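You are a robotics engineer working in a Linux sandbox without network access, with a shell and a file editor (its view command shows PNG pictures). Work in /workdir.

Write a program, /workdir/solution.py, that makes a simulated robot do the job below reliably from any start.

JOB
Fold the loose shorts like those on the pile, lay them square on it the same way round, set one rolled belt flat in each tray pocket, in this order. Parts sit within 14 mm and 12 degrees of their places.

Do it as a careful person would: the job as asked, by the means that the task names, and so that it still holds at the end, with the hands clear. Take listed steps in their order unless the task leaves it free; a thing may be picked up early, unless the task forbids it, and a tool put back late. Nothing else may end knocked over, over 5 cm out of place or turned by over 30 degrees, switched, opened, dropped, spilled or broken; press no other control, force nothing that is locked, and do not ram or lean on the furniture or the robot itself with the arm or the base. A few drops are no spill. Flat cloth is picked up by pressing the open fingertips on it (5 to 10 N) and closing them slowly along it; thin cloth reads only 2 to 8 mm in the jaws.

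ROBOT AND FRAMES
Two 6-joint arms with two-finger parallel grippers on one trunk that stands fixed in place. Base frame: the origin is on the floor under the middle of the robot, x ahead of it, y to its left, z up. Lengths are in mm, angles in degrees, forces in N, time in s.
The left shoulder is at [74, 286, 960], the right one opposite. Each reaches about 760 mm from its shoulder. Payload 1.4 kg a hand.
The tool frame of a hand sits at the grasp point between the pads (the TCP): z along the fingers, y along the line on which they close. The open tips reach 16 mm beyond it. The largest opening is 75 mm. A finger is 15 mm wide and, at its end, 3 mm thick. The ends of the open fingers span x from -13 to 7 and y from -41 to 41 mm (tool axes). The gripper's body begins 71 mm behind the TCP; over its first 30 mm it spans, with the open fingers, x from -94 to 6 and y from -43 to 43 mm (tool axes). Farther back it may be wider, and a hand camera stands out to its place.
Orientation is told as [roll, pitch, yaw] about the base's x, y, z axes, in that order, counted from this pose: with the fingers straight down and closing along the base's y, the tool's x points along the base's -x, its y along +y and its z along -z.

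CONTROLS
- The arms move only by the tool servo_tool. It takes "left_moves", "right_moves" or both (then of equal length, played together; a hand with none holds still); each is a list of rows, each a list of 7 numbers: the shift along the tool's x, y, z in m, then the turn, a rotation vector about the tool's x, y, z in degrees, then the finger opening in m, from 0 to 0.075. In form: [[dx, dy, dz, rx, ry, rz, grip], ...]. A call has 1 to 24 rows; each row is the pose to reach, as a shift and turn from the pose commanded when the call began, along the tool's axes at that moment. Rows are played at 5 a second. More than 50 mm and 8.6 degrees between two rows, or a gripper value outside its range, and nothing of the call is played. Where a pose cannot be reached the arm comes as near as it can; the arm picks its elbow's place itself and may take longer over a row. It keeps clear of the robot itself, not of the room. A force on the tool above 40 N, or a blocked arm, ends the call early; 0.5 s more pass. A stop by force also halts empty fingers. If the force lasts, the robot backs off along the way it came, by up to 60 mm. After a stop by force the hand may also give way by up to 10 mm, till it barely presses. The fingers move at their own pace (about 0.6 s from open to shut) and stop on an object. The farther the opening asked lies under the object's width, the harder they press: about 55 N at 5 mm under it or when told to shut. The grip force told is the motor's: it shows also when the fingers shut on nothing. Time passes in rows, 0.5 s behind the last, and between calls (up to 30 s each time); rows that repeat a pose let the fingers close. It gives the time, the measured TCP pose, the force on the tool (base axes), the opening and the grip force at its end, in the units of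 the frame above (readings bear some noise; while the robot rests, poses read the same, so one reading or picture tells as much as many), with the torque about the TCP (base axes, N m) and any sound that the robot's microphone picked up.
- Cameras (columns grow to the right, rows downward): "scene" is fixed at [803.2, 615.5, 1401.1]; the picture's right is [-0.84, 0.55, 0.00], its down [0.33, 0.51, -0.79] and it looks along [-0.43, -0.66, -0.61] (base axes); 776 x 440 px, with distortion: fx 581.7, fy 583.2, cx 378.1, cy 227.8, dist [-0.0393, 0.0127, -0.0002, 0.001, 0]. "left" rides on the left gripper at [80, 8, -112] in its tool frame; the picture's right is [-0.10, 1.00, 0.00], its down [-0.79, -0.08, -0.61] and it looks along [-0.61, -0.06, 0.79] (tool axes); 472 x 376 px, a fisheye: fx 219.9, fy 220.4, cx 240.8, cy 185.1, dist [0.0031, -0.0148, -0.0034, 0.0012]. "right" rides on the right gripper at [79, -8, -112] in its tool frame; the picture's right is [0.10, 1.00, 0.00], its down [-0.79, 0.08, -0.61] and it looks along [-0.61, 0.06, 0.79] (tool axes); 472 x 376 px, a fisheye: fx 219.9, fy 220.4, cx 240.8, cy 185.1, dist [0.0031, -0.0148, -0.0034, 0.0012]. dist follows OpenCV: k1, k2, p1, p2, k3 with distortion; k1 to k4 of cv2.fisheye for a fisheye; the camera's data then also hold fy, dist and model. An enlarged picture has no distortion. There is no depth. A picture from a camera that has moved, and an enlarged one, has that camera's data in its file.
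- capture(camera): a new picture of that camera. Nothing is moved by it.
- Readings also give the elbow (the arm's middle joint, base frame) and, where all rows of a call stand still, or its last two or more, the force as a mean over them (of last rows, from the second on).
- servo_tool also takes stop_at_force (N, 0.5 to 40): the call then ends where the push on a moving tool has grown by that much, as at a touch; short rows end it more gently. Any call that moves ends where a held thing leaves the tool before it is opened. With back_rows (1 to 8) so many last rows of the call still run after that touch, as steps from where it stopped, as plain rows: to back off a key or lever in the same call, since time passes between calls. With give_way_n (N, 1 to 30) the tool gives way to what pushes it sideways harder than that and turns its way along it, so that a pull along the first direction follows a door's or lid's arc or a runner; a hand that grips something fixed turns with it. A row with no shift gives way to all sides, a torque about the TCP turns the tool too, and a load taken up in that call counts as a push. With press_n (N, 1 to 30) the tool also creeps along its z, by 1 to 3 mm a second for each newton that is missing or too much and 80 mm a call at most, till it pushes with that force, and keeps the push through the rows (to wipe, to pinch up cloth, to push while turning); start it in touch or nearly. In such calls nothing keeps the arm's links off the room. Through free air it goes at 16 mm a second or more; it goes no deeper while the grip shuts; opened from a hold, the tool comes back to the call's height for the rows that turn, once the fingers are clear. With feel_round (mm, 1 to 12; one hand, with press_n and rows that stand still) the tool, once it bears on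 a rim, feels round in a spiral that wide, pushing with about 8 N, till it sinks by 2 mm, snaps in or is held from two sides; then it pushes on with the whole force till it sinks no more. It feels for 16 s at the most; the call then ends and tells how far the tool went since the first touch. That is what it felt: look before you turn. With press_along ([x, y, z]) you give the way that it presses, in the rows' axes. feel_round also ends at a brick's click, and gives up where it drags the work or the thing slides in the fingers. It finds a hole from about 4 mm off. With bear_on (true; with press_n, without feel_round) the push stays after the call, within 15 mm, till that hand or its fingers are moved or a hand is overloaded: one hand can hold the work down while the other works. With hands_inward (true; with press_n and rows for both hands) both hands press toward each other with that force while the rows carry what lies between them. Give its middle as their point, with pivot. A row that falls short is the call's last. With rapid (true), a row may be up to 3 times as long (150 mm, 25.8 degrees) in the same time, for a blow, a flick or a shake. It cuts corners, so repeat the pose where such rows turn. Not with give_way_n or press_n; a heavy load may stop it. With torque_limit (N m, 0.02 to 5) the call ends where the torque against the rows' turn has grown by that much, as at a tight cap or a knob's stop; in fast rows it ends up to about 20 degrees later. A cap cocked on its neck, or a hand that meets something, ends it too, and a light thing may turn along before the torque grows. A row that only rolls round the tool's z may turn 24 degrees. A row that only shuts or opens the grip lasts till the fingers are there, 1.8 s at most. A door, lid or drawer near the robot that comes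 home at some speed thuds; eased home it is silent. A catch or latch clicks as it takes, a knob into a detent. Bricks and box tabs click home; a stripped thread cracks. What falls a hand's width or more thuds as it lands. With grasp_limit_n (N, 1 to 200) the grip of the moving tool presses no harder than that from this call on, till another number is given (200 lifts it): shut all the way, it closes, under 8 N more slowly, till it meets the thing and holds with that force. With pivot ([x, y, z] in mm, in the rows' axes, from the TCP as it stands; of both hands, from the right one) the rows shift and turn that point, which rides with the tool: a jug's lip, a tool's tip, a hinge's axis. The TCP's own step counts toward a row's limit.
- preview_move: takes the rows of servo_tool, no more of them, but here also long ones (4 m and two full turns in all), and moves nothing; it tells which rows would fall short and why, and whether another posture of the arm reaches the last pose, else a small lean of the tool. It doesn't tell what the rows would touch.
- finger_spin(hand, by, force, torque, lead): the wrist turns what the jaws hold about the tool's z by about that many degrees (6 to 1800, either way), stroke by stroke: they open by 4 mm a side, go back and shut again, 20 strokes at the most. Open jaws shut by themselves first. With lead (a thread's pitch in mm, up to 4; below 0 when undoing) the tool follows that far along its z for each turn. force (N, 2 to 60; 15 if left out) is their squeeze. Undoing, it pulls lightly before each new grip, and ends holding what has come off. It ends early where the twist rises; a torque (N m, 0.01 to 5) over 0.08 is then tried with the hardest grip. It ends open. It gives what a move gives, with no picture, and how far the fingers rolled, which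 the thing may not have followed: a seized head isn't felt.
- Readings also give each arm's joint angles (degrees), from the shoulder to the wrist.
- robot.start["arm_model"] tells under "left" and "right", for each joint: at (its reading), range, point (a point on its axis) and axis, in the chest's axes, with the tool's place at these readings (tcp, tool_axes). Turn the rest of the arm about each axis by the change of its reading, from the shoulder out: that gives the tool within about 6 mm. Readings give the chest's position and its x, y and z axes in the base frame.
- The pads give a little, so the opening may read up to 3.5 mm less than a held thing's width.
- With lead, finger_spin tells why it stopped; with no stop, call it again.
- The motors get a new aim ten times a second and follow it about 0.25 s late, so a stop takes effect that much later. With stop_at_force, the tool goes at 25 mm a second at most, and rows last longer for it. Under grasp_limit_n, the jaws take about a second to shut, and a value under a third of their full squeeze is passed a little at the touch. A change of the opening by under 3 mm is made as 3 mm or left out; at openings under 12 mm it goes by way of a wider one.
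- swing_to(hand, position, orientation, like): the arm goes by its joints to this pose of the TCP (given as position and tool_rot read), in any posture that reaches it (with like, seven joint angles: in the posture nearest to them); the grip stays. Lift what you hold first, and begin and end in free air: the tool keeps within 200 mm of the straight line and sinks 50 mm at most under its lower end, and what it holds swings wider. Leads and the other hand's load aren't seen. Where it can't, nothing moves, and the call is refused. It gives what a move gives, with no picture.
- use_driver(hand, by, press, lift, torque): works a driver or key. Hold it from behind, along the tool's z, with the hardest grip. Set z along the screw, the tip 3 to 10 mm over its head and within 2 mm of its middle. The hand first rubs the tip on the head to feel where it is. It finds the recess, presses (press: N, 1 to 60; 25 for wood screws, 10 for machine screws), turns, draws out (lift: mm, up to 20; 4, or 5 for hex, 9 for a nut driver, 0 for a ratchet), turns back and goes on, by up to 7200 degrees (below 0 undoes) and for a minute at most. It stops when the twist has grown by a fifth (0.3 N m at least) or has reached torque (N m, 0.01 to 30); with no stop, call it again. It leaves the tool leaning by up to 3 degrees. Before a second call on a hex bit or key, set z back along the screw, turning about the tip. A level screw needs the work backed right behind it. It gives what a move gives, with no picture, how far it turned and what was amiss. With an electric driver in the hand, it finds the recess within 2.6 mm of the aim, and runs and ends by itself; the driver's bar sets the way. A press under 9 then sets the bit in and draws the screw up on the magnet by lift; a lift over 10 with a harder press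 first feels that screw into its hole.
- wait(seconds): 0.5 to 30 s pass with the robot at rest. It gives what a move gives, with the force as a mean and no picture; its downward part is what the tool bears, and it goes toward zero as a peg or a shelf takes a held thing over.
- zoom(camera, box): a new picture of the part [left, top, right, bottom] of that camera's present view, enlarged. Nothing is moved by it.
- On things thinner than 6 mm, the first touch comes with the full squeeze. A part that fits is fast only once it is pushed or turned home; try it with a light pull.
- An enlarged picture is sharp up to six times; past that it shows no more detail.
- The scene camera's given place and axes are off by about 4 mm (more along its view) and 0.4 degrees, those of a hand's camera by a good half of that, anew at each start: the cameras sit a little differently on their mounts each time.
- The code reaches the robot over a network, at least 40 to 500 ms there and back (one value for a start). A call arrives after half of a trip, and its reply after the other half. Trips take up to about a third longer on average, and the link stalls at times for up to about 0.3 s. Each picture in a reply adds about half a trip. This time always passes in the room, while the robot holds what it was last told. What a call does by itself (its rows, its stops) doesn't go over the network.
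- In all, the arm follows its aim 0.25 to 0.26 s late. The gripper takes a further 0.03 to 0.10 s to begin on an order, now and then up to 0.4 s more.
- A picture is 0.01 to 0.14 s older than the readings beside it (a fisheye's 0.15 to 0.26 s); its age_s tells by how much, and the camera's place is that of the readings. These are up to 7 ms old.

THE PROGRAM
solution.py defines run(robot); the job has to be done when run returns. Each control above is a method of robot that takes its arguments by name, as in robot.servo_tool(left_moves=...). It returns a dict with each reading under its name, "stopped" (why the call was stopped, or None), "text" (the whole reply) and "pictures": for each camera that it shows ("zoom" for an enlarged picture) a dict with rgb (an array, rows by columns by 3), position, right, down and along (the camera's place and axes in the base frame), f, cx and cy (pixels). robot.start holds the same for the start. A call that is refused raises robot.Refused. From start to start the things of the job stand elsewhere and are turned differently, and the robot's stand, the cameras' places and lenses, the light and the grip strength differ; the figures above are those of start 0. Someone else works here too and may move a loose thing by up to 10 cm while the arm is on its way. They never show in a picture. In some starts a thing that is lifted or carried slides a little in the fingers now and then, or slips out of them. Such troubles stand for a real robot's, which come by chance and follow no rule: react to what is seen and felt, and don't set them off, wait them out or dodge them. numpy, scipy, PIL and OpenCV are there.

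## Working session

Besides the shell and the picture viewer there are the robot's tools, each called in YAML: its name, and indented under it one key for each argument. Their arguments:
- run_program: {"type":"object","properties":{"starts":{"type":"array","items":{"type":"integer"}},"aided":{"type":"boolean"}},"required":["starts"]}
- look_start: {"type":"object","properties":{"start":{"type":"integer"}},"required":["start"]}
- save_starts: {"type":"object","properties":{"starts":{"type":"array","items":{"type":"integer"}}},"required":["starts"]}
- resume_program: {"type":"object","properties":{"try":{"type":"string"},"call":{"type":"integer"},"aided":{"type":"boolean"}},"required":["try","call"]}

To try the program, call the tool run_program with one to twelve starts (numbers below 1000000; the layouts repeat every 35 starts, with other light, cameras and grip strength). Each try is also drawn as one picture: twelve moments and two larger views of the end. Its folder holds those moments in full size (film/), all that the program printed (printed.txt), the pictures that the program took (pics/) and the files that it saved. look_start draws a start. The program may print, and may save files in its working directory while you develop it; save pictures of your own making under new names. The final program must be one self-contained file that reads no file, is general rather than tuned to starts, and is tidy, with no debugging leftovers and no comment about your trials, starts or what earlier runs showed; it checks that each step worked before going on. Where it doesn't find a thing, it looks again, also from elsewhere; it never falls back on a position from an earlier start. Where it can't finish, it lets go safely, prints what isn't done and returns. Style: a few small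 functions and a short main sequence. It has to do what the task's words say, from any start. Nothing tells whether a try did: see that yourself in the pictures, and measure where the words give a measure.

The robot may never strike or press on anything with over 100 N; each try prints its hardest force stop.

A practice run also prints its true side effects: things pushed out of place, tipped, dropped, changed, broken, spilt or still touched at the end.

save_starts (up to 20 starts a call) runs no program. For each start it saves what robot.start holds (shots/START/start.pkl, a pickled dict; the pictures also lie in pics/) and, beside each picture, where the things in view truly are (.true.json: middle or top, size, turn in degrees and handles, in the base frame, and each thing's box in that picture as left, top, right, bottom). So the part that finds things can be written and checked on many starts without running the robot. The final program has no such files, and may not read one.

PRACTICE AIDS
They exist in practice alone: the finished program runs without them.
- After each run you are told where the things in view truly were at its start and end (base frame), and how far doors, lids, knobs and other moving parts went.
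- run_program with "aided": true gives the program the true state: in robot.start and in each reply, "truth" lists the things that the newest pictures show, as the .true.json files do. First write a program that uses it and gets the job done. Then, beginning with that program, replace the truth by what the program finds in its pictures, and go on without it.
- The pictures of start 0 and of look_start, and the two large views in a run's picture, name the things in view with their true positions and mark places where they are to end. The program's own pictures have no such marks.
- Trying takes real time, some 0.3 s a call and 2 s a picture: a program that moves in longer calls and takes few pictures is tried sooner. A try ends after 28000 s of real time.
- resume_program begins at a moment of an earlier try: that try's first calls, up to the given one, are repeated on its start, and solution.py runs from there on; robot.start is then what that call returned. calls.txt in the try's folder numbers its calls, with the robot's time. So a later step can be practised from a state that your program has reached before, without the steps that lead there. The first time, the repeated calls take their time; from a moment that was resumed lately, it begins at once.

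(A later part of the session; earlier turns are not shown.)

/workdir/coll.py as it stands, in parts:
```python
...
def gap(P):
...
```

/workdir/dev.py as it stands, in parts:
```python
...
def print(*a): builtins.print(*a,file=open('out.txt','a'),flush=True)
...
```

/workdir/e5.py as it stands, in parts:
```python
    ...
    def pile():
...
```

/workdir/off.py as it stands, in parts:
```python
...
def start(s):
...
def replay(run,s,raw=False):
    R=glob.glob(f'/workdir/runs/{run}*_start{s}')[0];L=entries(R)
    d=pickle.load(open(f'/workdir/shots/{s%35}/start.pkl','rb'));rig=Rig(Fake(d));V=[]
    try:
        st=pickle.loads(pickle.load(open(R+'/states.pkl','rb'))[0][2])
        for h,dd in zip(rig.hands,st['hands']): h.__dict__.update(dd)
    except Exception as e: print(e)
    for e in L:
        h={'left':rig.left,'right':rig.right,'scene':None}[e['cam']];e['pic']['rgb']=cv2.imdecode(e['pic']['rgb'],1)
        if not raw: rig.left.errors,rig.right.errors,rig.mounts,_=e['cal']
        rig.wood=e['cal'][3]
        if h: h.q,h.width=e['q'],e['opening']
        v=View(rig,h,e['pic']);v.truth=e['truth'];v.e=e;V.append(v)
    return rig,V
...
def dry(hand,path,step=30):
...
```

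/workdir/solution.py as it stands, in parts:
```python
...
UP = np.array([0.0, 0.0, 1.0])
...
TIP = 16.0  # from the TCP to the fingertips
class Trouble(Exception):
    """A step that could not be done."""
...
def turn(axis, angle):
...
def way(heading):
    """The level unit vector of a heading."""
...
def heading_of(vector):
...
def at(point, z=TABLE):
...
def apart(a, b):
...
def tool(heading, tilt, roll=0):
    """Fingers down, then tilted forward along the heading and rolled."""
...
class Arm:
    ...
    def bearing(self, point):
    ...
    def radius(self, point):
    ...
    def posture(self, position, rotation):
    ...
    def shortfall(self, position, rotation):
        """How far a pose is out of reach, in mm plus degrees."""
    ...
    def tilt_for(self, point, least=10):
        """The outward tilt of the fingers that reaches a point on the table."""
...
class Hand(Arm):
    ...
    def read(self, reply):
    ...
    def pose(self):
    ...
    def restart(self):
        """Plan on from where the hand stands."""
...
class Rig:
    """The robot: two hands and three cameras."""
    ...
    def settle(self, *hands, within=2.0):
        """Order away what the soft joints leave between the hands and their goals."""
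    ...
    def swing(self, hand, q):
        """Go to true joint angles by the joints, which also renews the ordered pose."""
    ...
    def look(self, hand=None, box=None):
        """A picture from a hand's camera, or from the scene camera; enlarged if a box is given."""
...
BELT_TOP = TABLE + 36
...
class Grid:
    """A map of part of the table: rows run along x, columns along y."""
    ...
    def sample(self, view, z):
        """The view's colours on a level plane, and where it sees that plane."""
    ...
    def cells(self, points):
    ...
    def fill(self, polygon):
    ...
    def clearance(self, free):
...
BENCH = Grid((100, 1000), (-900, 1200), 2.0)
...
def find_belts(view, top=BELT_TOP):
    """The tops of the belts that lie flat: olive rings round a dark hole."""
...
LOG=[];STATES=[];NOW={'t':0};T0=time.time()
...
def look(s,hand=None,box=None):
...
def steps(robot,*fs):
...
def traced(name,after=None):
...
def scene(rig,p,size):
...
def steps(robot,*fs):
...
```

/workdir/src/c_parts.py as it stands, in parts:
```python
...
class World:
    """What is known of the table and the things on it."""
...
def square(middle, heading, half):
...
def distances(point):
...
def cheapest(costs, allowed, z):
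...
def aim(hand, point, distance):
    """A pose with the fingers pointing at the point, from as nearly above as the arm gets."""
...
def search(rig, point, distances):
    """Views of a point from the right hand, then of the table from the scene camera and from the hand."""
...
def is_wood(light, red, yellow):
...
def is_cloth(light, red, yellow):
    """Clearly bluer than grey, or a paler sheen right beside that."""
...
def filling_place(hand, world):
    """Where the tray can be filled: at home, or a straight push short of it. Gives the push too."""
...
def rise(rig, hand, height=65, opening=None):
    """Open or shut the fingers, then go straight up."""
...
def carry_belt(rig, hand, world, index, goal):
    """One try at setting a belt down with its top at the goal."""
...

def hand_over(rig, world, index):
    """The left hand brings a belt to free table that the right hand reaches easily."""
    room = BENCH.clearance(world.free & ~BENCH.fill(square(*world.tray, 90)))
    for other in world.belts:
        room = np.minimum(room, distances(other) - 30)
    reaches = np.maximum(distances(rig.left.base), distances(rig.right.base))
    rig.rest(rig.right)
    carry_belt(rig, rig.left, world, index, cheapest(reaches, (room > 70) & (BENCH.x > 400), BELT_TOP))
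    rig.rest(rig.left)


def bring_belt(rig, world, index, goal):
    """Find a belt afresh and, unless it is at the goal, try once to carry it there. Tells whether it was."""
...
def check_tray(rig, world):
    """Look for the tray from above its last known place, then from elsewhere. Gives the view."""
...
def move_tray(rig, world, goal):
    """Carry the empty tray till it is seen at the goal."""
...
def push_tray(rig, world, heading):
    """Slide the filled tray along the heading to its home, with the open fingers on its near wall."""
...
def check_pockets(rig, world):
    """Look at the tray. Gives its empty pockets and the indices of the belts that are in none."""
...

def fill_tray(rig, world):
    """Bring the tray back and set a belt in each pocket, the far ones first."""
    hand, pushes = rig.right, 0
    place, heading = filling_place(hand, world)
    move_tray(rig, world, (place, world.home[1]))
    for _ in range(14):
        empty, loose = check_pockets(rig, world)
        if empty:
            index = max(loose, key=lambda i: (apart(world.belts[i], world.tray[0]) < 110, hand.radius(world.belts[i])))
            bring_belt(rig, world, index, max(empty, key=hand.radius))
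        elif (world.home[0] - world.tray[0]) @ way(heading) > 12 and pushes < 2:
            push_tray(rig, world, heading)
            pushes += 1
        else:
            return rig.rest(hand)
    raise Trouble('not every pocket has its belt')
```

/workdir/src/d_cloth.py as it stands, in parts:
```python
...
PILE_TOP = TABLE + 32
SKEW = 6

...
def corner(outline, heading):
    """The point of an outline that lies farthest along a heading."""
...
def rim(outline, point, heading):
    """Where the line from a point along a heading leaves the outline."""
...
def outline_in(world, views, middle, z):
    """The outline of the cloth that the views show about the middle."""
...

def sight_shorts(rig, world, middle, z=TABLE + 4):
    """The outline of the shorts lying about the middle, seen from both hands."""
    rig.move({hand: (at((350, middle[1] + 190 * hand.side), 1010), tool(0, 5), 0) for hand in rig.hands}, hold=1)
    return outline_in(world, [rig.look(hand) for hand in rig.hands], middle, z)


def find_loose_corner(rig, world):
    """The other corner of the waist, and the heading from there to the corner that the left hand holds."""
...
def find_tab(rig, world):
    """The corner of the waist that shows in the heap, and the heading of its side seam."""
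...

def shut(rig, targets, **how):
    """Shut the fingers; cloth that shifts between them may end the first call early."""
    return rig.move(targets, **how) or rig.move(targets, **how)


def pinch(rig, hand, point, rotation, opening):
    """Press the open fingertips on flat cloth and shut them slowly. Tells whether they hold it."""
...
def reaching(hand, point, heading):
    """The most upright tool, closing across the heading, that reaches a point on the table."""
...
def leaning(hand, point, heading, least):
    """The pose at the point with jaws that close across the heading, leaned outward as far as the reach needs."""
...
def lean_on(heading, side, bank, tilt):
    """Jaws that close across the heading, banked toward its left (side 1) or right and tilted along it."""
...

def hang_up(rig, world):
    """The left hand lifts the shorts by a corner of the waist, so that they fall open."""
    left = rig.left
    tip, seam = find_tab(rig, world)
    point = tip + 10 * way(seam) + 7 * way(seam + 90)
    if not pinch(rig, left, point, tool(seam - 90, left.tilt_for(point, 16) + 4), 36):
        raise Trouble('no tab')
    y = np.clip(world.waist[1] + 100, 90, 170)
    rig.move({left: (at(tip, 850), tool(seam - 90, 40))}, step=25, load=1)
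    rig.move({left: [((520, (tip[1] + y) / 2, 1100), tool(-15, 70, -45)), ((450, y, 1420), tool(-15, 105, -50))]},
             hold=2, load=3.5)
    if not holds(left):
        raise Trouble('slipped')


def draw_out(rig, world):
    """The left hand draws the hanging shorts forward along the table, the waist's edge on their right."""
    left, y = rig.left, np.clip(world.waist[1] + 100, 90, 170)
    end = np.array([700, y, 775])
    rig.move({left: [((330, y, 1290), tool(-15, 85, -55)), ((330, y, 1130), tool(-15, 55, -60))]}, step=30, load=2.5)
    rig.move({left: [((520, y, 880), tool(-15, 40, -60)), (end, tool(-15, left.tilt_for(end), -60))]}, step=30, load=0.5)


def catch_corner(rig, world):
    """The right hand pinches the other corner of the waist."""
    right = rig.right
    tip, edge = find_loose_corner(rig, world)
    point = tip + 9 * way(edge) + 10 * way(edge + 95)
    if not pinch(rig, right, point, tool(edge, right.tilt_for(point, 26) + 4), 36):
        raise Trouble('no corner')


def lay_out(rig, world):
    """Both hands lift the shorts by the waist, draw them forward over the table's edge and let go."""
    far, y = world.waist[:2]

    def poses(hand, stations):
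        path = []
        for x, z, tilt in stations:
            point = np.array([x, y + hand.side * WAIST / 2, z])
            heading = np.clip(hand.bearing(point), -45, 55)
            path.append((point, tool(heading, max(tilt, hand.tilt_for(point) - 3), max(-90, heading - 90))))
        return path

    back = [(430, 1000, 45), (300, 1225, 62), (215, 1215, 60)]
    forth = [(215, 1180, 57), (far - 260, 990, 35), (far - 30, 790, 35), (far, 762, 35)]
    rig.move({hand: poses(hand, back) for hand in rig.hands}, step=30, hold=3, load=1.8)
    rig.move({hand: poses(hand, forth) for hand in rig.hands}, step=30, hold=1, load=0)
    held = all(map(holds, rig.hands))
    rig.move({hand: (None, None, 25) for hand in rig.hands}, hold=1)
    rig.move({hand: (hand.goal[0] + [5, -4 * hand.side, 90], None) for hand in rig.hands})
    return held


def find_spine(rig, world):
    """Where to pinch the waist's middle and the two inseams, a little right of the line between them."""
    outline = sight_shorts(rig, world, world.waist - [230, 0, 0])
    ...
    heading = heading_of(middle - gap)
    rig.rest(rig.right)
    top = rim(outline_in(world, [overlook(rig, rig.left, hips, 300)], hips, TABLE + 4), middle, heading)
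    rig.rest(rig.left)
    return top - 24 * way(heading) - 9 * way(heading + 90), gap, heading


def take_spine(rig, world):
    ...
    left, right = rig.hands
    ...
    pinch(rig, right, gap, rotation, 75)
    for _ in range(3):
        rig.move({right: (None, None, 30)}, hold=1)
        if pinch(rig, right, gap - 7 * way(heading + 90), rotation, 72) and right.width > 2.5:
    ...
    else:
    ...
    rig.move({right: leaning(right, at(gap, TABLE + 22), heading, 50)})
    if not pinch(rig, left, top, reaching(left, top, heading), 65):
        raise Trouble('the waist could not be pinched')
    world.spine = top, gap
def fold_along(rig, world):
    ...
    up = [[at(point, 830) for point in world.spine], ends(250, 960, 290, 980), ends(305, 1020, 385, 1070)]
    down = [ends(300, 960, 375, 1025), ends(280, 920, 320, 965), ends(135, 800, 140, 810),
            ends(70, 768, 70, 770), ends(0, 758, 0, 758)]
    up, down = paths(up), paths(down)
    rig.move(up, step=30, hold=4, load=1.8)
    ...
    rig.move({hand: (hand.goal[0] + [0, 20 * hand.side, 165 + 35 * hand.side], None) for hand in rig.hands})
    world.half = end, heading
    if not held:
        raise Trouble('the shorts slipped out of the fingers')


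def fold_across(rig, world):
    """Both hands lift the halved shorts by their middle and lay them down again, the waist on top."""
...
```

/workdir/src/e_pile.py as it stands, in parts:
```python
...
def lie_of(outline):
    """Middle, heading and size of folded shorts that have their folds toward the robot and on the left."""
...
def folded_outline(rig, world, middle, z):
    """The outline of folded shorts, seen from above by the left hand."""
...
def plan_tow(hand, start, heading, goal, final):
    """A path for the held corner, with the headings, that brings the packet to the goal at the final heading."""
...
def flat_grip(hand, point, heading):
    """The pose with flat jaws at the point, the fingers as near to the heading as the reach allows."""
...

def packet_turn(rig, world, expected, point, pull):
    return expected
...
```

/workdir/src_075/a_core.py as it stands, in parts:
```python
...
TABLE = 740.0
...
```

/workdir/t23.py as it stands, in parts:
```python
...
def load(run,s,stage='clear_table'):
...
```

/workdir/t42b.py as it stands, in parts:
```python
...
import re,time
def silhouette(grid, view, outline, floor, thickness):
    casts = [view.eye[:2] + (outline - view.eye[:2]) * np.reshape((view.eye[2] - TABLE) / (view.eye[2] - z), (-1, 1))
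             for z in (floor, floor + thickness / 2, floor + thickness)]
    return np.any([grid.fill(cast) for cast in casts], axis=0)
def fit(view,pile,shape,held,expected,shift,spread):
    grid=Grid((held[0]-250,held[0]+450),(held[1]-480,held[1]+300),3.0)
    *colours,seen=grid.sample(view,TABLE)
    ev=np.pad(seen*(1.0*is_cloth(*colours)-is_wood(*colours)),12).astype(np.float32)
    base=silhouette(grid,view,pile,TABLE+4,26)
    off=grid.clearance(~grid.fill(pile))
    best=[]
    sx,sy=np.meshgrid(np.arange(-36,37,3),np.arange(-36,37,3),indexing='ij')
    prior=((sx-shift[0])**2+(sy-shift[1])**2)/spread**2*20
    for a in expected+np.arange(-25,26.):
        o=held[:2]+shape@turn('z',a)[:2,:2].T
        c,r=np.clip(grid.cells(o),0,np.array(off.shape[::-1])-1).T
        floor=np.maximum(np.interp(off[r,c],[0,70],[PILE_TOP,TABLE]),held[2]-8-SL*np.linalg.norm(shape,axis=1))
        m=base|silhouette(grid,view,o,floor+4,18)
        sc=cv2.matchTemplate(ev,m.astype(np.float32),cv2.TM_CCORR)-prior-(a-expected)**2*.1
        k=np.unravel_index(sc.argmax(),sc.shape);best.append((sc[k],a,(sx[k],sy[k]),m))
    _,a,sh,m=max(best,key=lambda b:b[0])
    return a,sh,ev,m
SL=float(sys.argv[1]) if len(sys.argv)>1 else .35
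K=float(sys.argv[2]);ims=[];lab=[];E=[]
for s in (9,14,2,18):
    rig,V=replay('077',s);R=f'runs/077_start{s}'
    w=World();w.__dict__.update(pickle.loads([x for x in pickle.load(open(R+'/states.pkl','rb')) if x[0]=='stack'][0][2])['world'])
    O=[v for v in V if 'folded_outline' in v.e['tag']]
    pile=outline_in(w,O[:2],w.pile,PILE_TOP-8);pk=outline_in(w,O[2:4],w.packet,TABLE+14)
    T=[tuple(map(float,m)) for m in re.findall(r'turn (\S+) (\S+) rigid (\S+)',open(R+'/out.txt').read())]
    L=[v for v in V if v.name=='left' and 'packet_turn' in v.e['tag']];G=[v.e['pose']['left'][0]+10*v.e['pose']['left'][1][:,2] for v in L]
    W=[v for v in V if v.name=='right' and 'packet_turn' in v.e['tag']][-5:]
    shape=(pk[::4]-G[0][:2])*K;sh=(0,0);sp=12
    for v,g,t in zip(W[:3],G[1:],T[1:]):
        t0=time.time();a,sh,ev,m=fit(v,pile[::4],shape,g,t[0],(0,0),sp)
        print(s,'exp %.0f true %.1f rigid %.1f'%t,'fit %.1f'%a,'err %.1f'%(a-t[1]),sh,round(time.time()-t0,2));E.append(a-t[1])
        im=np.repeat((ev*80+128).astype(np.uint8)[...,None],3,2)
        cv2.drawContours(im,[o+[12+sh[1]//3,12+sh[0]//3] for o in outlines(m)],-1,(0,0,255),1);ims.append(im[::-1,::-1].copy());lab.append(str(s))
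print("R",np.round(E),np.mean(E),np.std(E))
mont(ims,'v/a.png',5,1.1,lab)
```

```bash
cd /workdir; cp -r src src_077; cat > t46.py <<'E'
from off import *
for s in (5,9,14,13,2,18):
    rig,V=replay('077',s);R=f'runs/077_start{s}'
    S=pickle.load(open(R+'/states.pkl','rb'));w=World();w.__dict__.update(pickle.loads(S[-1][2])['world'])
    W=[v for v in V if 'sight_shorts' in v.e['tag']];A=lambda o:cv2.contourArea(o.astype(np.float32))
    P=w.pile_area.sum()*4
    f=outline_in(w,W[:2],w.waist-[230,0,0],TABLE+4);h=outline_in(w,W[2:4],w.half[0]-[200,150,0],TABLE+6)
    print(s,P,A(f),A(h),np.ptp(f,axis=0),cv2.minAreaRect(h.astype(np.float32))[1:],round(A(f)/P,2),round(A(h)/A(f),2))
E
python3 t46.py
```

```text
5 113996 218996.0 113072.0 [468. 582.] ((489.0495910644531, 280.596923828125), 22.405406951904297) 1.92 0.52
9 128240 208228.0 108804.0 [468. 546.] ((478.1363220214844, 275.7505798339844), 18.43494987487793) 1.62 0.52
14 128280 211694.0 110152.0 [464. 566.] ((477.5912780761719, 280.1208801269531), 17.604631423950195) 1.65 0.52
13 115472 216086.0 112592.0 [466. 582.] ((469.5680847167969, 292.781005859375), 15.376252174377441) 1.87 0.52
2 120972 210742.0 111772.0 [464. 570.] ((475.1053466796875, 285.81689453125), 14.403989791870117) 1.74 0.53
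18 119652 210722.0 109476.0 [460. 562.] ((486.9285888671875, 283.5163269042969), 17.386972427368164) 1.76 0.52
```

```bash
cd /workdir; cat > ed1.py <<'E'
import re
def sub(path,old,new):
    s=open(path).read();assert s.count(old)==1,(path,old,s.count(old));open(path,'w').write(s.replace(old,new))
def fn(path,name,new):
    s=open(path).read();m=re.search(r'^def '+name+r'\(.*?(?=^\S[^\n]*\n(?<!^def '+name+r'\())',s+'\n#\n',re.S|re.M) 
    i=s.index('def '+name+'(');j=re.search(r'\n\n\n(?=\S)|\Z',s[i:]);open(path,'w').write(s[:i]+new.strip('\n')+(s[i+j.start():] or '\n'))
E
cat > ed2.py <<'E'
from ed1 import *
D='src/d_cloth.py';C='src/c_parts.py';P='src/e_pile.py'
sub(D,'SKEW = 6','SKEW = 7')
fn(D,'scoop','''
def scoop(rig, edges, opening, depth, hover=0):
    """Slide each hand's lower finger under an edge, given as (point, rotation), and grip all layers."""
    def poses(inside, height, width):
        targets = {}
        for hand, (point, rotation) in edges.items():
            down = -np.sign(rotation[2, 1]) * rotation[:, 1]
            inward = -at(down, 0) / np.hypot(*down[:2])
            tip = TIP * rotation[:, 2] + (width / 2 + 2) * down - 4 * abs(rotation[2, 0]) * UP
            targets[hand] = at(point, TABLE + height) + inside * inward - tip, rotation, width
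        return targets

    ready = rig.move(poses(-22, 90, opening), load=0) and rig.move(poses(-22, 25, opening), hold=1)
    if ready:
        rig.settle(*edges)
    if ready and rig.move(poses(-22, hover, opening), rows=5, hold=1, push=0 if hover else 1):
        for height in hover + np.array([0, 3, 6]):  # a fingertip that sticks on the table comes free higher up
            slid = rig.move(poses(depth, height, opening), rows=8 if height == hover else 3, hold=1)
            if slid and all(apart(hand.goal[0], hand.pose()[0]) < 12 for hand in edges):
                break
        shut(rig, poses(depth, hover + 2, 0), rows=4, hold=2)
    rig.move(poses(depth - 10, 20, 0), rows=3)
    held = all(2.4 < hand.width < 20 for hand in edges)
    if not held:
        rig.move(poses(depth - 10, 8, opening), rows=3, hold=1)
        rig.move(poses(-35, 15, opening), rows=4)
        rig.move(poses(-35, 130, opening))
    for hand in edges:
        hand.trim = np.zeros(3)
    return held
''')
fn(D,'hang_up','''
def hang_up(rig, world):
    """The left hand lifts the shorts by a corner of the waist, so that they fall open."""
    left = rig.left
    for _ in range(TRIES):
        tip, seam = find_tab(rig, world)
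        point = tip + 10 * way(seam) + 7 * way(seam + 90)
        if pinch(rig, left, point, tool(seam - 90, left.tilt_for(point, 16) + 4), 36):
            break
    else:
        raise Trouble('the corner of the waist could not be pinched')
    y = np.clip(world.waist[1] + 100, 90, 170)
    rig.move({left: (at(tip, 850), tool(seam - 90, 40))}, step=25, load=1)
    rig.move({left: [((520, (tip[1] + y) / 2, 1100), tool(-15, 70, -45)), ((450, y, 1420), tool(-15, 105, -50))]},
             hold=2, load=3.5)
    check_hold(left)
''')
sub(D,'''def shut(rig''','''def check_hold(*hands):
    if not all(map(holds, hands)):
        raise Trouble('the shorts slipped out of the fingers')


def shut(rig''')
sub(D,'SKEW = 7','SKEW = 7\nTRIES = 3')
sub(D,'''step=30, load=0.5)
''','''step=30, load=0.5)
    check_hold(left)
''')
fn(D,'catch_corner','''
def catch_corner(rig, world):
    """The right hand pinches the other corner of the waist."""
    right = rig.right
    for _ in range(TRIES):
        tip, edge = find_loose_corner(rig, world)
        point = tip + 9 * way(edge) + 10 * way(edge + 95)
        if pinch(rig, right, point, tool(edge, right.tilt_for(point, 26) + 4), 36):
            return
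        rise(rig, right, 120)
    raise Trouble('the second corner of the waist could not be pinched')
''')
sub(D,'''    held = all(map(holds, rig.hands))
    rig.move({hand: (None, None, 25) for hand in rig.hands}, hold=1)
    rig.move({hand: (hand.goal[0] + [5, -4 * hand.side, 90], None) for hand in rig.hands})
    return held
''','''    check_hold(*rig.hands)
    rig.move({hand: (None, None, 25) for hand in rig.hands}, hold=1)
    rig.move({hand: (hand.goal[0] + [5, -4 * hand.side, 90], None) for hand in rig.hands})
''')
sub(D,'''    if not pinch(rig, left, top, reaching(left, top, heading), 65):
''','''    if not any(pinch(rig, left, top, reaching(left, top, heading), 65) for _ in range(TRIES)):
''')
sub(D,"    for _ in range(3):\n        rig.move({right: (None, None, 30)}","    for _ in range(TRIES):\n        rig.move({right: (None, None, 30)}")
sub(D,'''    down = [ends(300, 960, 375, 1025), ends(280, 920, 320, 965), ends(135, 800, 140, 810),
            ends(70, 768, 70, 770), ends(0, 758, 0, 758)]
''','''    down = [ends(300, 960, 385, 1050), ends(205, 920, 265, 1005), ends(70, 800, 95, 835),
            ends(35, 768, 38, 776), ends(0, 758, 0, 758)]
''')
sub(D,'''    held = all(map(holds, rig.hands))
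    rig.move({hand: (None, None, 25)''','''    check_hold(*rig.hands)
    rig.move({hand: (None, None, 25)''')
sub(D,'''    world.half = end, heading
    if not held:
        raise Trouble('the shorts slipped out of the fingers')
''','''    world.half = end, heading
''')
fn(D,'fold_across','''
def take_middle(rig, world):
    """Both hands take the halved shorts by their edges, half way along."""
    top, heading = world.half
    station = top - 110 * way(heading + 90) - 226 * way(heading)
    heading -= SKEW
    for _ in range(TRIES):
        rig.rest(rig.right)
        outline = sight_shorts(rig, world, station, TABLE + 6)
        edges = {hand: (rim(outline, station, heading + 90 * hand.side), lean_on(heading - yaw, -hand.side, 66, 0))
                 for hand, yaw in zip(rig.hands, (-6, 12))}
        if scoop(rig, edges, 45, 26):
            return
    raise Trouble('the halved shorts could not be taken up')


def fold_across(rig, world):
    """Lift the halved shorts by their middle and lay them down again, the waist on top."""
    half = apart(*(hand.goal[0] for hand in rig.hands)) / 2 - 2
    end = at((390, np.clip(world.pile[1] - 540, min(world.waist[1] - 30, 150), 150)), 0)

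    def poses(hand, stations):
        return [(end + [x, (half + out) * hand.side, z], lean_on(hand.side * yaw, -hand.side, bank, tilt))
                for x, out, z, bank, yaw, tilt in stations]

    up = [(100, 0, 900, 65, 15, 0), (230, 0, 1020, 75, 30, 0), (290, 0, 1030, 80, 35, 0)]
    down = [(280, 0, 990, 80, 35, 0), (230, 0, 950, 75, 25, 0), (75, 0, 800, 60, 5, 15),
            (35, 0, 775, 55, 0, 20), (0, 0, 770, 55, 0, 20)]
    away = [(-5, 60, 795, 55, 0, 20), (-5, 80, 850, 55, 0, 20), (-5, 80, 930, 30, 0, 10)]
    rig.move({hand: (hand.goal[0] + 110 * UP, None) for hand in rig.hands}, step=30, load=1)
    rig.move({hand: poses(hand, up) for hand in rig.hands}, step=30, hold=3, load=1.8)
    rig.move({hand: poses(hand, down) for hand in rig.hands}, step=25, hold=1, load=0)
    check_hold(*rig.hands)
    rig.move({hand: (None, None, 20) for hand in rig.hands}, hold=1)
    rig.move({hand: poses(hand, away) for hand in rig.hands})
    world.packet = at(end + [110, -15, 0])
''')
# pile
s=open(P).read();s=s[:s.index('def packet_turn')]+'''def silhouette(grid, view, outline, floor, thickness):
    """The table that a flat thing hides from a view."""
    scales = [(view.eye[2] - TABLE) / (view.eye[2] - floor - share * thickness) for share in (0, 0.5, 1)]
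    return np.any([grid.fill(view.eye[:2] + (outline - view.eye[:2]) * np.reshape(scale, (-1, 1))) for scale in scales], 0)


def watch_tow(rig, world):
    """A picture of the towed packet and the pile from the right hand."""
    place = at((400, np.clip(world.pile[1] - 640, -130, 170)), 1130)
    rotations = [tool(heading_of(world.pile - place) - 8, tilt) for tilt in range(30, 91, 6)]
    rig.move({rig.right: (place, min(rotations, key=lambda turned: max(8, rig.right.shortfall(place, turned))))}, hold=1)
    return rig.look(rig.right)


def sight_turn(view, pile, shape, held, expected):
    """How far a shape has turned about the held point: the best match of its and the pile's silhouette."""
    grid = Grid((held[0] - 250, held[0] + 450), (held[1] - 480, held[1] + 300), 3.0)
    *colours, seen = grid.sample(view, TABLE)
    evidence = np.pad(seen * (1.0 * is_cloth(*colours) - is_wood(*colours)), 12).astype(np.float32)
    under, beside = silhouette(grid, view, pile, TABLE + 4, 26), grid.clearance(~grid.fill(pile))
    slips = np.hypot(*np.mgrid[-12:13, -12:13]) ** 2

    def match(angle):
        outline = held[:2] + shape @ turn('z', angle)[:2, :2].T
        columns, rows = np.clip(grid.cells(outline), 0, np.subtract(beside.shape[::-1], 1)).T
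        floor = np.maximum(np.interp(beside[rows, columns], [0, 70], [PILE_TOP, TABLE]),
                           held[2] - 8 - 0.4 * np.linalg.norm(shape, axis=1))
        hidden = (under | silhouette(grid, view, outline, floor + 4, 18)).astype(np.float32)
        return (cv2.matchTemplate(evidence, hidden, cv2.TM_CCORR) - 1.25 * slips).max() - 0.1 * (angle - expected) ** 2

    return max(expected + np.arange(-25, 26), key=match)


def take_packet(rig, world):
    """The left hand takes the folded shorts by their near left corner."""
    hand = rig.left
    rig.rest(rig.right)
    world.pile_outline = folded_outline(rig, world, world.pile, PILE_TOP - 8)
    place, facing, _ = lie_of(world.pile_outline)
    for _ in range(TRIES):
        outline = folded_outline(rig, world, world.packet, TABLE + 14)
        middle, heading, size = lie_of(outline)
        for inset in range(45, 95, 5):
            edge = rim(outline, middle + (size[1] / 2 - inset) * way(heading + 90), heading + 180)
            held = edge + 12 * way(heading)
            goal = place + turn('z', facing - heading) @ (held - middle)
            if hand.radius(goal) < 740:
                break
        rotation = flat_grip(hand, edge, heading + 35)[1]
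        rig.swing(hand, hand.posture(at(edge, 930), rotation))
        if scoop(rig, {hand: (edge, rotation)}, 70, 8, hover=3):
            pull = heading + heading_of((-88, 150 - inset))
            world.tow = held, goal, pull, facing - heading, 0.93 * (outline[::4] - held[:2])
            return
    raise Trouble('the folded shorts could not be taken up')


def tow(rig, world):
    """Tow the folded shorts onto the pile in legs, steering by how they are seen to turn."""
    hand, (point, goal, pull, final, shape) = rig.left, world.tow
    fingers, turned = heading_of(hand.goal[1][:, 2]), 0
    for rest in (430, 280, 160, 0):
        points, headings = plan_tow(hand, point, pull + turned, goal, pull + final)
        to_go = np.r_[np.cumsum(np.hypot(*np.diff(points, axis=0).T)[::-1])[::-1], 0]
        leg = [i for i in range(1, len(points)) if to_go[i] >= rest][::-int(np.ceil(24 / to_go[-2]))][::-1]
        if not leg:
            continue
        heights = np.interp(to_go, [0, 80], [PILE_TOP + 26, PILE_TOP + 38])
        path = [flat_grip(hand, at(points[i], heights[i]), fingers + headings[i] - pull) for i in leg]
        rig.move({hand: path}, step=45, hold=1, load=0.7)
        rig.settle(hand, within=4 if rest else 2)
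        check_hold(hand)
        if rest:
            point = at(points[leg[-1]], heights[leg[-1]])
            turned = sight_turn(watch_tow(rig, world), world.pile_outline[::4], shape, point, headings[leg[-1]] - pull)


def leave_packet(rig, world):
    """Draw the fingers off the folded shorts, and see that they lie square on the pile."""
    hand, (place, facing, size) = rig.left, lie_of(world.pile_outline)
    rig.move({hand: (hand.goal[0] - 6 * UP, None)}, load=0)
    rig.move({hand: (None, None, 28)}, rows=2, hold=1)
    clear = hand.goal[0] - 45 * hand.goal[1][:, 2] - 25 * way(facing)
    rig.move({hand: [(clear, None), (clear + 80 * UP, None)]})
    hand.trim = np.zeros(3)
    rig.rest(rig.right)
    middle, heading, extent = lie_of(folded_outline(rig, world, world.pile, PILE_TOP + 10))
    rig.rest(hand)
    if apart(middle, place) > 20 or abs(heading - facing) > 12 or (extent - size).max() > 35:
        raise Trouble('the shorts do not lie square on the pile')
'''
open(P,'w').write(s)
# belts
fn(C,'hand_over','''
def set_aside(rig, hand, world, index):
    """Carry a belt to free table that both hands reach easily."""
    room = BENCH.clearance(world.free & ~BENCH.fill(square(*world.tray, 90)))
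    for other in world.belts:
        room = np.minimum(room, distances(other) - 30)
    reaches = np.maximum(distances(rig.left.base), distances(rig.right.base))
    carry_belt(rig, hand, world, index, cheapest(reaches, (room > 70) & (BENCH.x > 400), BELT_TOP))
''')
sub(C,'''        hand_over(rig, world, index)
''','''        rig.rest(rig.right)
        set_aside(rig, rig.left, world, index)
        rig.rest(rig.left)
''')
fn(C,'fill_tray','''
def raised_belts(rig, world):
    """The belts in the tray that stand higher than the others, as views from left and right show."""
    hand, eyes, places = rig.right, [], []
    position, rotation = aim(hand, world.tray[0], 270)
    for side in (-1, 1):
        rig.move({hand: (position + 130 * side * rotation[:, 1] - 20 * way(hand.bearing(position)), rotation)}, hold=1)
        view = rig.look(hand)
        found = find_belts(view, BELT_TOP + 4)
        eyes.append(view.eye)
        places.append([next((top for top in found if apart(top, belt) < 25), np.nan * UP) for belt in world.belts])
    base = eyes[1] - eyes[0]
    heights = np.subtract(*places) @ base / (base @ base) * (eyes[0][2] - BELT_TOP)
    return np.flatnonzero(heights > np.sort(heights)[1] + 4.5).tolist()


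def fill_tray(rig, world):
    """Bring the tray back and set a belt flat in each pocket, the far ones first."""
    hand = rig.right
    place, heading = filling_place(hand, world)
    move_tray(rig, world, (place, world.home[1]))
    for _ in range(16):
        empty, loose = check_pockets(rig, world)
        raised = [] if empty else raised_belts(rig, world)
        if empty:
            index = max(loose, key=lambda i: (apart(world.belts[i], world.tray[0]) < 110, hand.radius(world.belts[i])))
            bring_belt(rig, world, index, max(empty, key=hand.radius))
        elif raised:
            set_aside(rig, hand, world, raised[0])
        else:
            break
    else:
        raise Trouble('not every pocket has its belt')
    for _ in range(3):
        if (world.home[0] - world.tray[0]) @ way(heading) > 12:
            push_tray(rig, world, heading)
            check_tray(rig, world)
    rig.rest(hand)
''')
open('src/f_main.py','w').write('''# ---------------------------------------------------------------- the job

def let_go(rig):
    """Set down what the hands hold, open them and take them clear."""
    for hand in rig.hands:
        hand.restart()
        if hand.grip == 0 and hand.width > 1:
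            rig.move({hand: (at(hand.goal[0], min(hand.goal[0][2], 810)), None)}, step=25)
    rig.move({hand: (None, None, min(75, hand.width + 25)) for hand in rig.hands}, hold=1)
    rig.rest(*rig.hands)


def attempt(rig, world, goal, steps):
    """Take the steps toward a goal. Tells whether they all worked."""
    try:
        for step in steps:
            step(rig, world)
        return True
    except (Trouble, rig.robot.Refused) as trouble:
        print(f'Not done: {goal} ({trouble}).')
        let_go(rig)
        return False


FOLDING = [hang_up, draw_out, catch_corner, lay_out, take_spine, fold_along, take_middle, fold_across]


def run(robot):
    rig, world = Rig(robot), World()
    if attempt(rig, world, 'the shorts and the belts', [survey, find_cloth]):
        attempt(rig, world, 'folding and stacking the shorts', [clear_table, *FOLDING, take_packet, tow, leave_packet])
        attempt(rig, world, 'filling the tray', [fill_tray])
''')
E
python3 ed2.py && cat > x11.py <<'E'
for n in 'lie_of find_spine raised_belts set_aside'.split(): traced(n)
for n in 'pinch scoop'.split(): traced(n,widths)
REF={}
def shorts_truth(*vs):
    for v in vs:
        for t in v.truth or []:
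            if 'own_corners' in t: return t
_move=Rig.move
def move(s,targets,**k):
    r=_move(s,targets,**k);import sys
    if sys._getframe(1).f_code.co_name=='scoop' and (k.get('hold') and k.get('rows')):
        print('     sc',k,*[f"{h.name[0]} e={h.pose()[0]-h.goal[0]} F={np.array(NOW['r'][h.name+'_wrist_force'])}" for h in targets])
    return r
Rig.move=move
_turn=sight_turn
def sight_turn(view,pile,shape,held,expected):
    a=_turn(view,pile,shape,held,expected);t=shorts_truth(view)
    if t and 'P' in REF:
        P=np.array(t['own_corners']+[t['neck']])@[1,1j,0];Q=REF['P'];r=((P-P.mean())*(Q-Q.mean()).conj()).sum()
        print('turn expected %.1f seen %.1f rigid %.1f'%(expected,a,np.degrees(np.angle(r))),held)
    else: print('turn expected %.1f seen %.1f'%(expected,a))
    return a
def see(name,where):
    def f(rig,world):
        p,h=where(world);t=shorts_truth(scene(rig,p,600))
        if t:
            REF['P']=np.array(t['own_corners']+[t['neck']])@[1,1j,0]
            print(name,((np.array(t['own_corners']+[t['centre']])-t['neck'])@turn('z',h)).astype(int).tolist(),t['neck'],t['lies_open'],t['top_z'],((np.array(t['corners'])-t['neck'])@turn('z',h))[:,:2].astype(int).tolist())
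    f.__name__=name;f.__code__=f.__code__.replace(co_name=name);return f
_leave=leave_packet
def leave_packet(rig,world):
    try: _leave(rig,world)
    except Trouble as e: print('TROUBLE',e)
    try: scene(rig,world.pile,480)
    except Exception: pass
    T=[t for e in LOG[-3:] for t in e['truth'] or []];s=[t for t in T if 'own_corners' in t];p=[t for t in T if t['name'].startswith('folded') and t['centre'][2]>758]
    if s and p:
        s,p=s[0],p[0];R=turn('z',p['yaw']+90);f=lambda k:((np.array(s[k])-p['centre'])@R).round().astype(int).tolist()
        print('RESULT centre',f('centre'),'corners',f('corners'),'own',f('own_corners'),'neck',f('neck'),s['top_z'],s['lies_open'],p['centre'],p['yaw'])
def run(robot): steps(robot,survey,find_cloth,clear_table,hang_up,draw_out,catch_corner,lay_out,see('flat',lambda w:(w.waist-[230,0,0],0)),take_spine,fold_along,see('half',lambda w:(w.half[0]-[180,180,0],18)),take_middle,fold_across,see('folded',lambda w:(w.packet,0)),take_packet,tow,leave_packet,fill_tray)
E
./mk.py x11.py && python3 -m pyflakes solution.py 2>&1 | head; python3 -c "import solution"; cat > t47.py <<'E'
from off import *
import coll
rig,V=start(0)
for wy in (0,120,200):
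    span,heading=366,18;end=at((335+span*way(heading)[0],wy+205))
    def ends(a,b,c,d): return (at(end+a*way(heading-100),b),at(end-span*way(heading)+c*way(heading-90),d))
    S=[ends(305,1020,385,1070),ends(300,960,385,1050),ends(250,940,325,1027),ends(205,920,265,1005),ends(140,860,180,920),ends(70,800,95,835),ends(35,768,38,776),ends(0,758,0,758)]
    lines=[(t,(g-t)*span/np.linalg.norm(g-t)) for t,g in S]
    L=[leaning(rig.left,t,heading_of(-l),25) for t,l in lines];R=[leaning(rig.right,t+l,heading_of(-l),45) for t,l in lines]
    print(wy,dry(rig.left,L)[:2],dry(rig.right,R)[:2],[coll.gap({coll.H['left']:a,coll.H['right']:b}) for a,b in zip(L,R)])
E
python3 t47.py
```

```text
python3.13: No module named pyflakes
0 (0, 7) (0, 5) [247, 256, 238, 226, 200, 168, 166, 147]
120 (0, 9) (0, 5) [231, 232, 223, 188, 144, 124, 101, 92]
200 (0, 7) (0, 7) [223, 220, 190, 150, 95, 84, 57, 45]
```

run_program:
  starts: [5,13,30,0,4,9]
  aided: true

```text
start 5: the program ran to its end; ended at 514 s after 318 calls; force stops 0; side effects: none; picture: runs/078_start5/film.png
truly, at the start (base frame, mm): blue work shorts middle [489.0, 44.0, 773.0], its own corners (two of the hem, then the upper outer ends) [[443.0, 60.0, 741.0], [441.0, -54.0, 741.0], [548.0, -76.0, 747.0], [583.0, 44.0, 742.0]], the middle of its top edge [511.0, -30.0, 741.0], 18% lying open; orange tray middle [680.0, -356.0, 751.0], turned -85.0 degrees; rolled belt middle [352.0, -369.0, 758.0], turned -151.0 degrees; rolled belt middle [323.0, -481.0, 758.0], turned -66.0 degrees; rolled belt middle [530.0, -169.0, 758.0], turned -95.0 degrees; rolled belt middle [359.0, -256.0, 758.0], turned -165.0 degrees; clip body middle [320.0, -560.0, 759.0], turned -86.0 degrees; clip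 body middle [405.0, -564.0, 759.0], turned -97.0 degrees; clip body middle [490.0, -568.0, 759.0], turned -81.0 degrees; lot tag middle [565.0, -560.0, 759.0], turned -82.0 degrees
truly, at the end (base frame, mm): blue work shorts middle [497.0, 41.0, 751.0], its own corners (two of the hem, then the upper outer ends) [[370.0, -131.0, 741.0], [326.0, -155.0, 748.0], [724.0, 25.0, 749.0], [682.0, 71.0, 741.0]], the middle of its top edge [695.0, 199.0, 760.0], 44% lying open; orange tray middle [680.0, -356.0, 751.0], turned -85.0 degrees; rolled belt middle [379.0, -417.0, 758.0], turned -145.0 degrees; rolled belt middle [323.0, -481.0, 758.0], turned -66.0 degrees; rolled belt middle [435.0, -478.0, 758.0], turned -136.0 degrees; rolled belt middle [458.0, -395.0, 758.0], turned 173.0 degrees; folded work shorts middle [529.0, 411.0, 748.0], turned -90.0 degrees; folded work shorts middle [533.0, 462.0, 764.0], turned -94.0 degrees
", line 1324, in take_middle
    raise Trouble('the halved shorts could not be taken up')
<run_path>.Trouble: the halved shorts could not be taken up

start 13: the program ran to its end; ended at 651 s after 447 calls; force stops 0; side effects: none; picture: runs/078_start13/film.png
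truly, at the start (base frame, mm): blue work shorts middle [450.0, 246.0, 773.0], its own corners (two of the hem, then the upper outer ends) [[408.0, 271.0, 741.0], [383.0, 159.0, 741.0], [483.0, 116.0, 747.0], [542.0, 228.0, 742.0]], the middle of its top edge [456.0, 169.0, 741.0], 18% lying open; orange tray middle [579.0, -93.0, 751.0], turned 10.0 degrees; rolled belt middle [419.0, -195.0, 758.0], turned -61.0 degrees; rolled belt middle [395.0, -308.0, 758.0], turned -45.0 degrees; rolled belt middle [378.0, 27.0, 758.0], turned 177.0 degrees; rolled belt middle [521.0, -307.0, 758.0], turned -119.0 degrees; clip body middle [370.0, -410.0, 759.0], turned -86.0 degrees; clip body middle [455.0, -414.0, 759.0], turned -97.0 degrees; looped wire rope middle [380.0, -715.0, 759.0], turned -90.0 degrees; rope rest middle [380.0, -700.0, 747.0], turned -90.0 degrees; clip body middle [540.0, -418.0, 759.0], turned -81.0 degrees; lot tag middle [615.0, -410.0, 759.0], turned -82.0 degrees
truly, at the end (base frame, mm): blue work shorts middle [606.0, 657.0, 783.0], its own corners (two of the hem, then the upper outer ends) [[704.0, 498.0, 779.0], [658.0, 474.0, 777.0], [738.0, 630.0, 814.0], [713.0, 618.0, 778.0]], the middle of its top edge [738.0, 794.0, 776.0], 31% lying open; orange tray middle [579.0, -91.0, 751.0], turned 10.0 degrees; rolled belt middle [619.0, -122.0, 762.0], turned -60.0 degrees; rolled belt middle [548.0, -136.0, 762.0], turned -25.0 degrees; rolled belt middle [536.0, -59.0, 762.0], turned 156.0 degrees; rolled belt middle [607.0, -49.0, 762.0], turned -93.0 degrees; clip body middle [370.0, -410.0, 759.0], turned -86.0 degrees; clip body middle [455.0, -414.0, 759.0], turned -97.0 degrees; clip body middle [540.0, -418.0, 759.0], turned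 -81.0 degrees; looped wire rope middle [380.0, -715.0, 759.0], turned -90.0 degrees; lot tag middle [615.0, -410.0, 759.0], turned -82.0 degrees; rope rest middle [380.0, -700.0, 747.0], turned -90.0 degrees

start 30: the program ran to its end; ended at 694 s after 507 calls; force stops 0; side effects: none; picture: runs/078_start30/film.png
truly, at the start (base frame, mm): blue work shorts middle [477.0, 528.0, 773.0], its own corners (two of the hem, then the upper outer ends) [[429.0, 537.0, 741.0], [444.0, 423.0, 741.0], [552.0, 416.0, 747.0], [570.0, 541.0, 742.0]], the middle of its top edge [509.0, 457.0, 741.0], 18% lying open; orange tray middle [703.0, 32.0, 751.0], turned -54.0 degrees; rolled belt middle [357.0, -5.0, 758.0], turned 134.0 degrees; rolled belt middle [500.0, -77.0, 758.0], turned 36.0 degrees; rolled belt middle [539.0, 293.0, 758.0], turned -92.0 degrees; rolled belt middle [503.0, 212.0, 758.0], turned 11.0 degrees; looped wire rope middle [380.0, -465.0, 759.0], turned -90.0 degrees; rope rest middle [380.0, -450.0, 747.0], turned -90.0 degrees; clip body middle [370.0, -160.0, 759.0], turned -86.0 degrees; clip body middle [455.0, -164.0, 759.0], turned -97.0 degrees; clip body middle [540.0, -168.0, 759.0], turned -81.0 degrees; clip saddle middle [375.0, -730.0, 744.0], turned -96.0 degrees; clip saddle middle [460.0, -730.0, 744.0], turned -85.0 degrees; lot tag middle [615.0, -160.0, 759.0], turned -82.0 degrees
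truly, at the end (base frame, mm): blue work shorts middle [494.0, 895.0, 782.0], its own corners (two of the hem, then the upper outer ends) [[591.0, 763.0, 802.0], [565.0, 719.0, 785.0], [636.0, 898.0, 812.0], [621.0, 871.0, 777.0]], the middle of its top edge [599.0, 1040.0, 742.0], 30% lying open; orange tray middle [699.0, 28.0, 751.0], turned -55.0 degrees; rolled belt middle [647.0, 38.0, 762.0], turned 119.0 degrees; rolled belt middle [687.0, -25.0, 762.0], turned 31.0 degrees; rolled belt middle [749.0, 19.0, 762.0], turned -150.0 degrees; rolled belt middle [705.0, 78.0, 762.0], turned -8.0 degrees; looped wire rope middle [380.0, -465.0, 759.0], turned -90.0 degrees; rope rest middle [380.0, -450.0, 747.0], turned -90.0 degrees; clip body middle [370.0, -160.0, 759.0], turned -86.0 degrees; clip body middle [455.0, -164.0, 759.0], turned -97.0 degrees; clip saddle middle [375.0, -730.0, 744.0], turned -96.0 degrees

start 0: the program ran to its end; ended at 697 s after 467 calls; force stops 0; side effects: none; picture: runs/078_start0/film.png
truly, at the start (base frame, mm): blue work shorts middle [502.0, 260.0, 773.0], its own corners (two of the hem, then the upper outer ends) [[454.0, 252.0, 741.0], [507.0, 150.0, 741.0], [611.0, 182.0, 747.0], [585.0, 304.0, 742.0]], the middle of its top edge [557.0, 205.0, 741.0], 18% lying open; orange tray middle [664.0, -195.0, 751.0], turned 157.0 degrees; rolled belt middle [431.0, -27.0, 758.0], turned 160.0 degrees; rolled belt middle [360.0, -319.0, 758.0], turned 90.0 degrees; rolled belt middle [483.0, -180.0, 758.0], turned -83.0 degrees; rolled belt middle [498.0, -279.0, 758.0], turned -80.0 degrees; clip body middle [370.0, -410.0, 759.0], turned -86.0 degrees; looped wire rope middle [380.0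, -715.0, 759.0], turned -90.0 degrees; clip body middle [455.0, -414.0, 759.0], turned -97.0 degrees; rope rest middle [380.0, -700.0, 747.0], turned -90.0 degrees; clip body middle [540.0, -418.0, 759.0], turned -81.0 degrees
truly, at the end (base frame, mm): blue work shorts middle [504.0, 599.0, 787.0], its own corners (two of the hem, then the upper outer ends) [[667.0, 614.0, 750.0], [509.0, 403.0, 760.0], [572.0, 485.0, 800.0], [642.0, 583.0, 799.0]], the middle of its top edge [613.0, 646.0, 821.0], 32% lying open; orange tray middle [662.0, -191.0, 751.0], turned 157.0 degrees; rolled belt middle [703.0, -174.0, 762.0], turned 134.0 degrees; rolled belt middle [616.0, -212.0, 762.0], turned 103.0 degrees; rolled belt middle [640.0, -143.0, 762.0], turned -95.0 degrees; rolled belt middle [675.0, -241.0, 762.0], turned -78.0 degrees; clip body middle [370.0, -410.0, 759.0], turned -86.0 degrees; clip body middle [455.0, -414.0, 759.0], turned -97.0 degrees; clip body middle [540.0, -418.0, 759.0], turned -81.0 degrees; folded work shorts middle [499.0, 587.0, 764.0], turned -94.0 degrees; folded work shorts middle [493.0, 567.0, 748.0], turned -97.0 degrees; looped wire rope middle [380.0, -715.0, 759.0], turned -90.0 degrees; lot tag middle [615.0, -410.0, 759.0], turned -82.0 degrees; rope rest middle [380.0, -700.0, 747.0], turned -90.0 degrees

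start 4: the program ran to its end; ended at 397 s after 322 calls; force stops 17, the hardest at 40 N; side effects: none; picture: runs/078_start4/film.png
truly, at the start (base frame, mm): blue work shorts middle [482.0, 461.0, 773.0], its own corners (two of the hem, then the upper outer ends) [[434.0, 459.0, 741.0], [472.0, 351.0, 741.0], [580.0, 368.0, 747.0], [570.0, 494.0, 742.0]], the middle of its top edge [529.0, 399.0, 741.0], 18% lying open; orange tray middle [530.0, 102.0, 751.0], turned -158.0 degrees; rolled belt middle [285.0, 20.0, 758.0], turned -75.0 degrees; rolled belt middle [454.0, -127.0, 758.0], turned 79.0 degrees; rolled belt middle [346.0, 235.0, 758.0], turned 89.0 degrees; rolled belt middle [377.0, 70.0, 758.0], turned 173.0 degrees; clip body middle [270.0, -210.0, 759.0], turned -86.0 degrees; clip body middle [355.0, -214.0, 759.0], turned -97.0 degrees; clip body middle [440.0, -218.0, 759.0], turned -81.0 degrees; lot tag middle [515.0, -210.0, 759.0], turned -82.0 degrees
truly, at the end (base frame, mm): blue work shorts middle [482.0, 461.0, 773.0], its own corners (two of the hem, then the upper outer ends) [[434.0, 459.0, 741.0], [472.0, 351.0, 741.0], [580.0, 368.0, 747.0], [570.0, 494.0, 742.0]], the middle of its top edge [529.0, 399.0, 741.0], 18% lying open; orange tray middle [676.0, -193.0, 751.0], turned 176.0 degrees; rolled belt middle [511.0, -331.0, 758.0], turned -134.0 degrees; rolled belt middle [511.0, -416.0, 758.0], turned 41.0 degrees; rolled belt middle [509.0, -575.0, 758.0], turned 6.0 degrees; rolled belt middle [510.0, -498.0, 758.0], turned 100.0 degrees; folded work shorts middle [494.0, 837.0, 764.0], turned -84.0 degrees; folded work shorts middle [489.0, 827.0, 748.0], turned -87.0 degrees; looped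 wire rope middle [280.0, -515.0, 759.0], turned -90.0 degrees; rope rest middle [280.0, -500.0, 747.0], turned -90.0 degrees
^^^^^^^
  File "solution.py", line 915, in move_tray
    raise Trouble('the tray could not be moved')
<run_path>.Trouble: the tray could not be moved

start 9: the program ran to its end; ended at 637 s after 486 calls; force stops 0; side effects: none; picture: runs/078_start9/film.png
truly, at the start (base frame, mm): blue work shorts middle [383.0, 352.0, 773.0], its own corners (two of the hem, then the upper outer ends) [[336.0, 364.0, 741.0], [344.0, 249.0, 741.0], [452.0, 237.0, 747.0], [477.0, 360.0, 742.0]], the middle of its top edge [411.0, 280.0, 741.0], 18% lying open; orange tray middle [534.0, -118.0, 751.0], turned -9.0 degrees; rolled belt middle [322.0, 100.0, 758.0], turned -37.0 degrees; rolled belt middle [395.0, -97.0, 758.0], turned 51.0 degrees; rolled belt middle [319.0, -8.0, 758.0], turned -161.0 degrees; rolled belt middle [334.0, -220.0, 758.0], turned -100.0 degrees; looped wire rope middle [280.0, -615.0, 759.0], turned -90.0 degrees; clip body middle [270.0, -310.0, 759.0], turned -86.0 degrees; clip body middle [355.0, -314.0, 759.0], turned -97.0 degrees; rope rest middle [280.0, -600.0, 747.0], turned -90.0 degrees; clip body middle [440.0, -318.0, 759.0], turned -81.0 degrees; lot tag middle [515.0, -310.0, 759.0], turned -82.0 degrees
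truly, at the end (base frame, mm): blue work shorts middle [455.0, 745.0, 784.0], its own corners (two of the hem, then the upper outer ends) [[507.0, 586.0, 783.0], [464.0, 560.0, 766.0], [559.0, 652.0, 803.0], [519.0, 680.0, 779.0]], the middle of its top edge [623.0, 815.0, 774.0], 30% lying open; orange tray middle [534.0, -114.0, 751.0], turned -8.0 degrees; rolled belt middle [573.0, -82.0, 762.0], turned -71.0 degrees; rolled belt middle [501.0, -71.0, 762.0], turned 47.0 degrees; rolled belt middle [566.0, -155.0, 762.0], turned 166.0 degrees; rolled belt middle [493.0, -144.0, 762.0], turned -97.0 degrees; clip body middle [355.0, -314.0, 759.0], turned -97.0 degrees; looped wire rope middle [280.0, -615.0, 759.0], turned -90.0 degrees; clip body middle [440.0, -318.0, 759.0], turned -81.0 degrees; clip body middle [270.0, -310.0, 759.0], turned -86.0 degrees; rope rest middle [280.0, -600.0, 747.0], turned -90.0 degrees; lot tag middle [515.0, -310.0, 759.0], turned -82.0 degrees; folded work shorts middle [446.0, 727.0, 764.0], turned -113.0 degrees; folded work shorts middle [449.0, 731.0, 748.0], turned -116.0 degrees; leaflet middle [689.0, -600.0, 873.0], turned -90.0 degrees
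```

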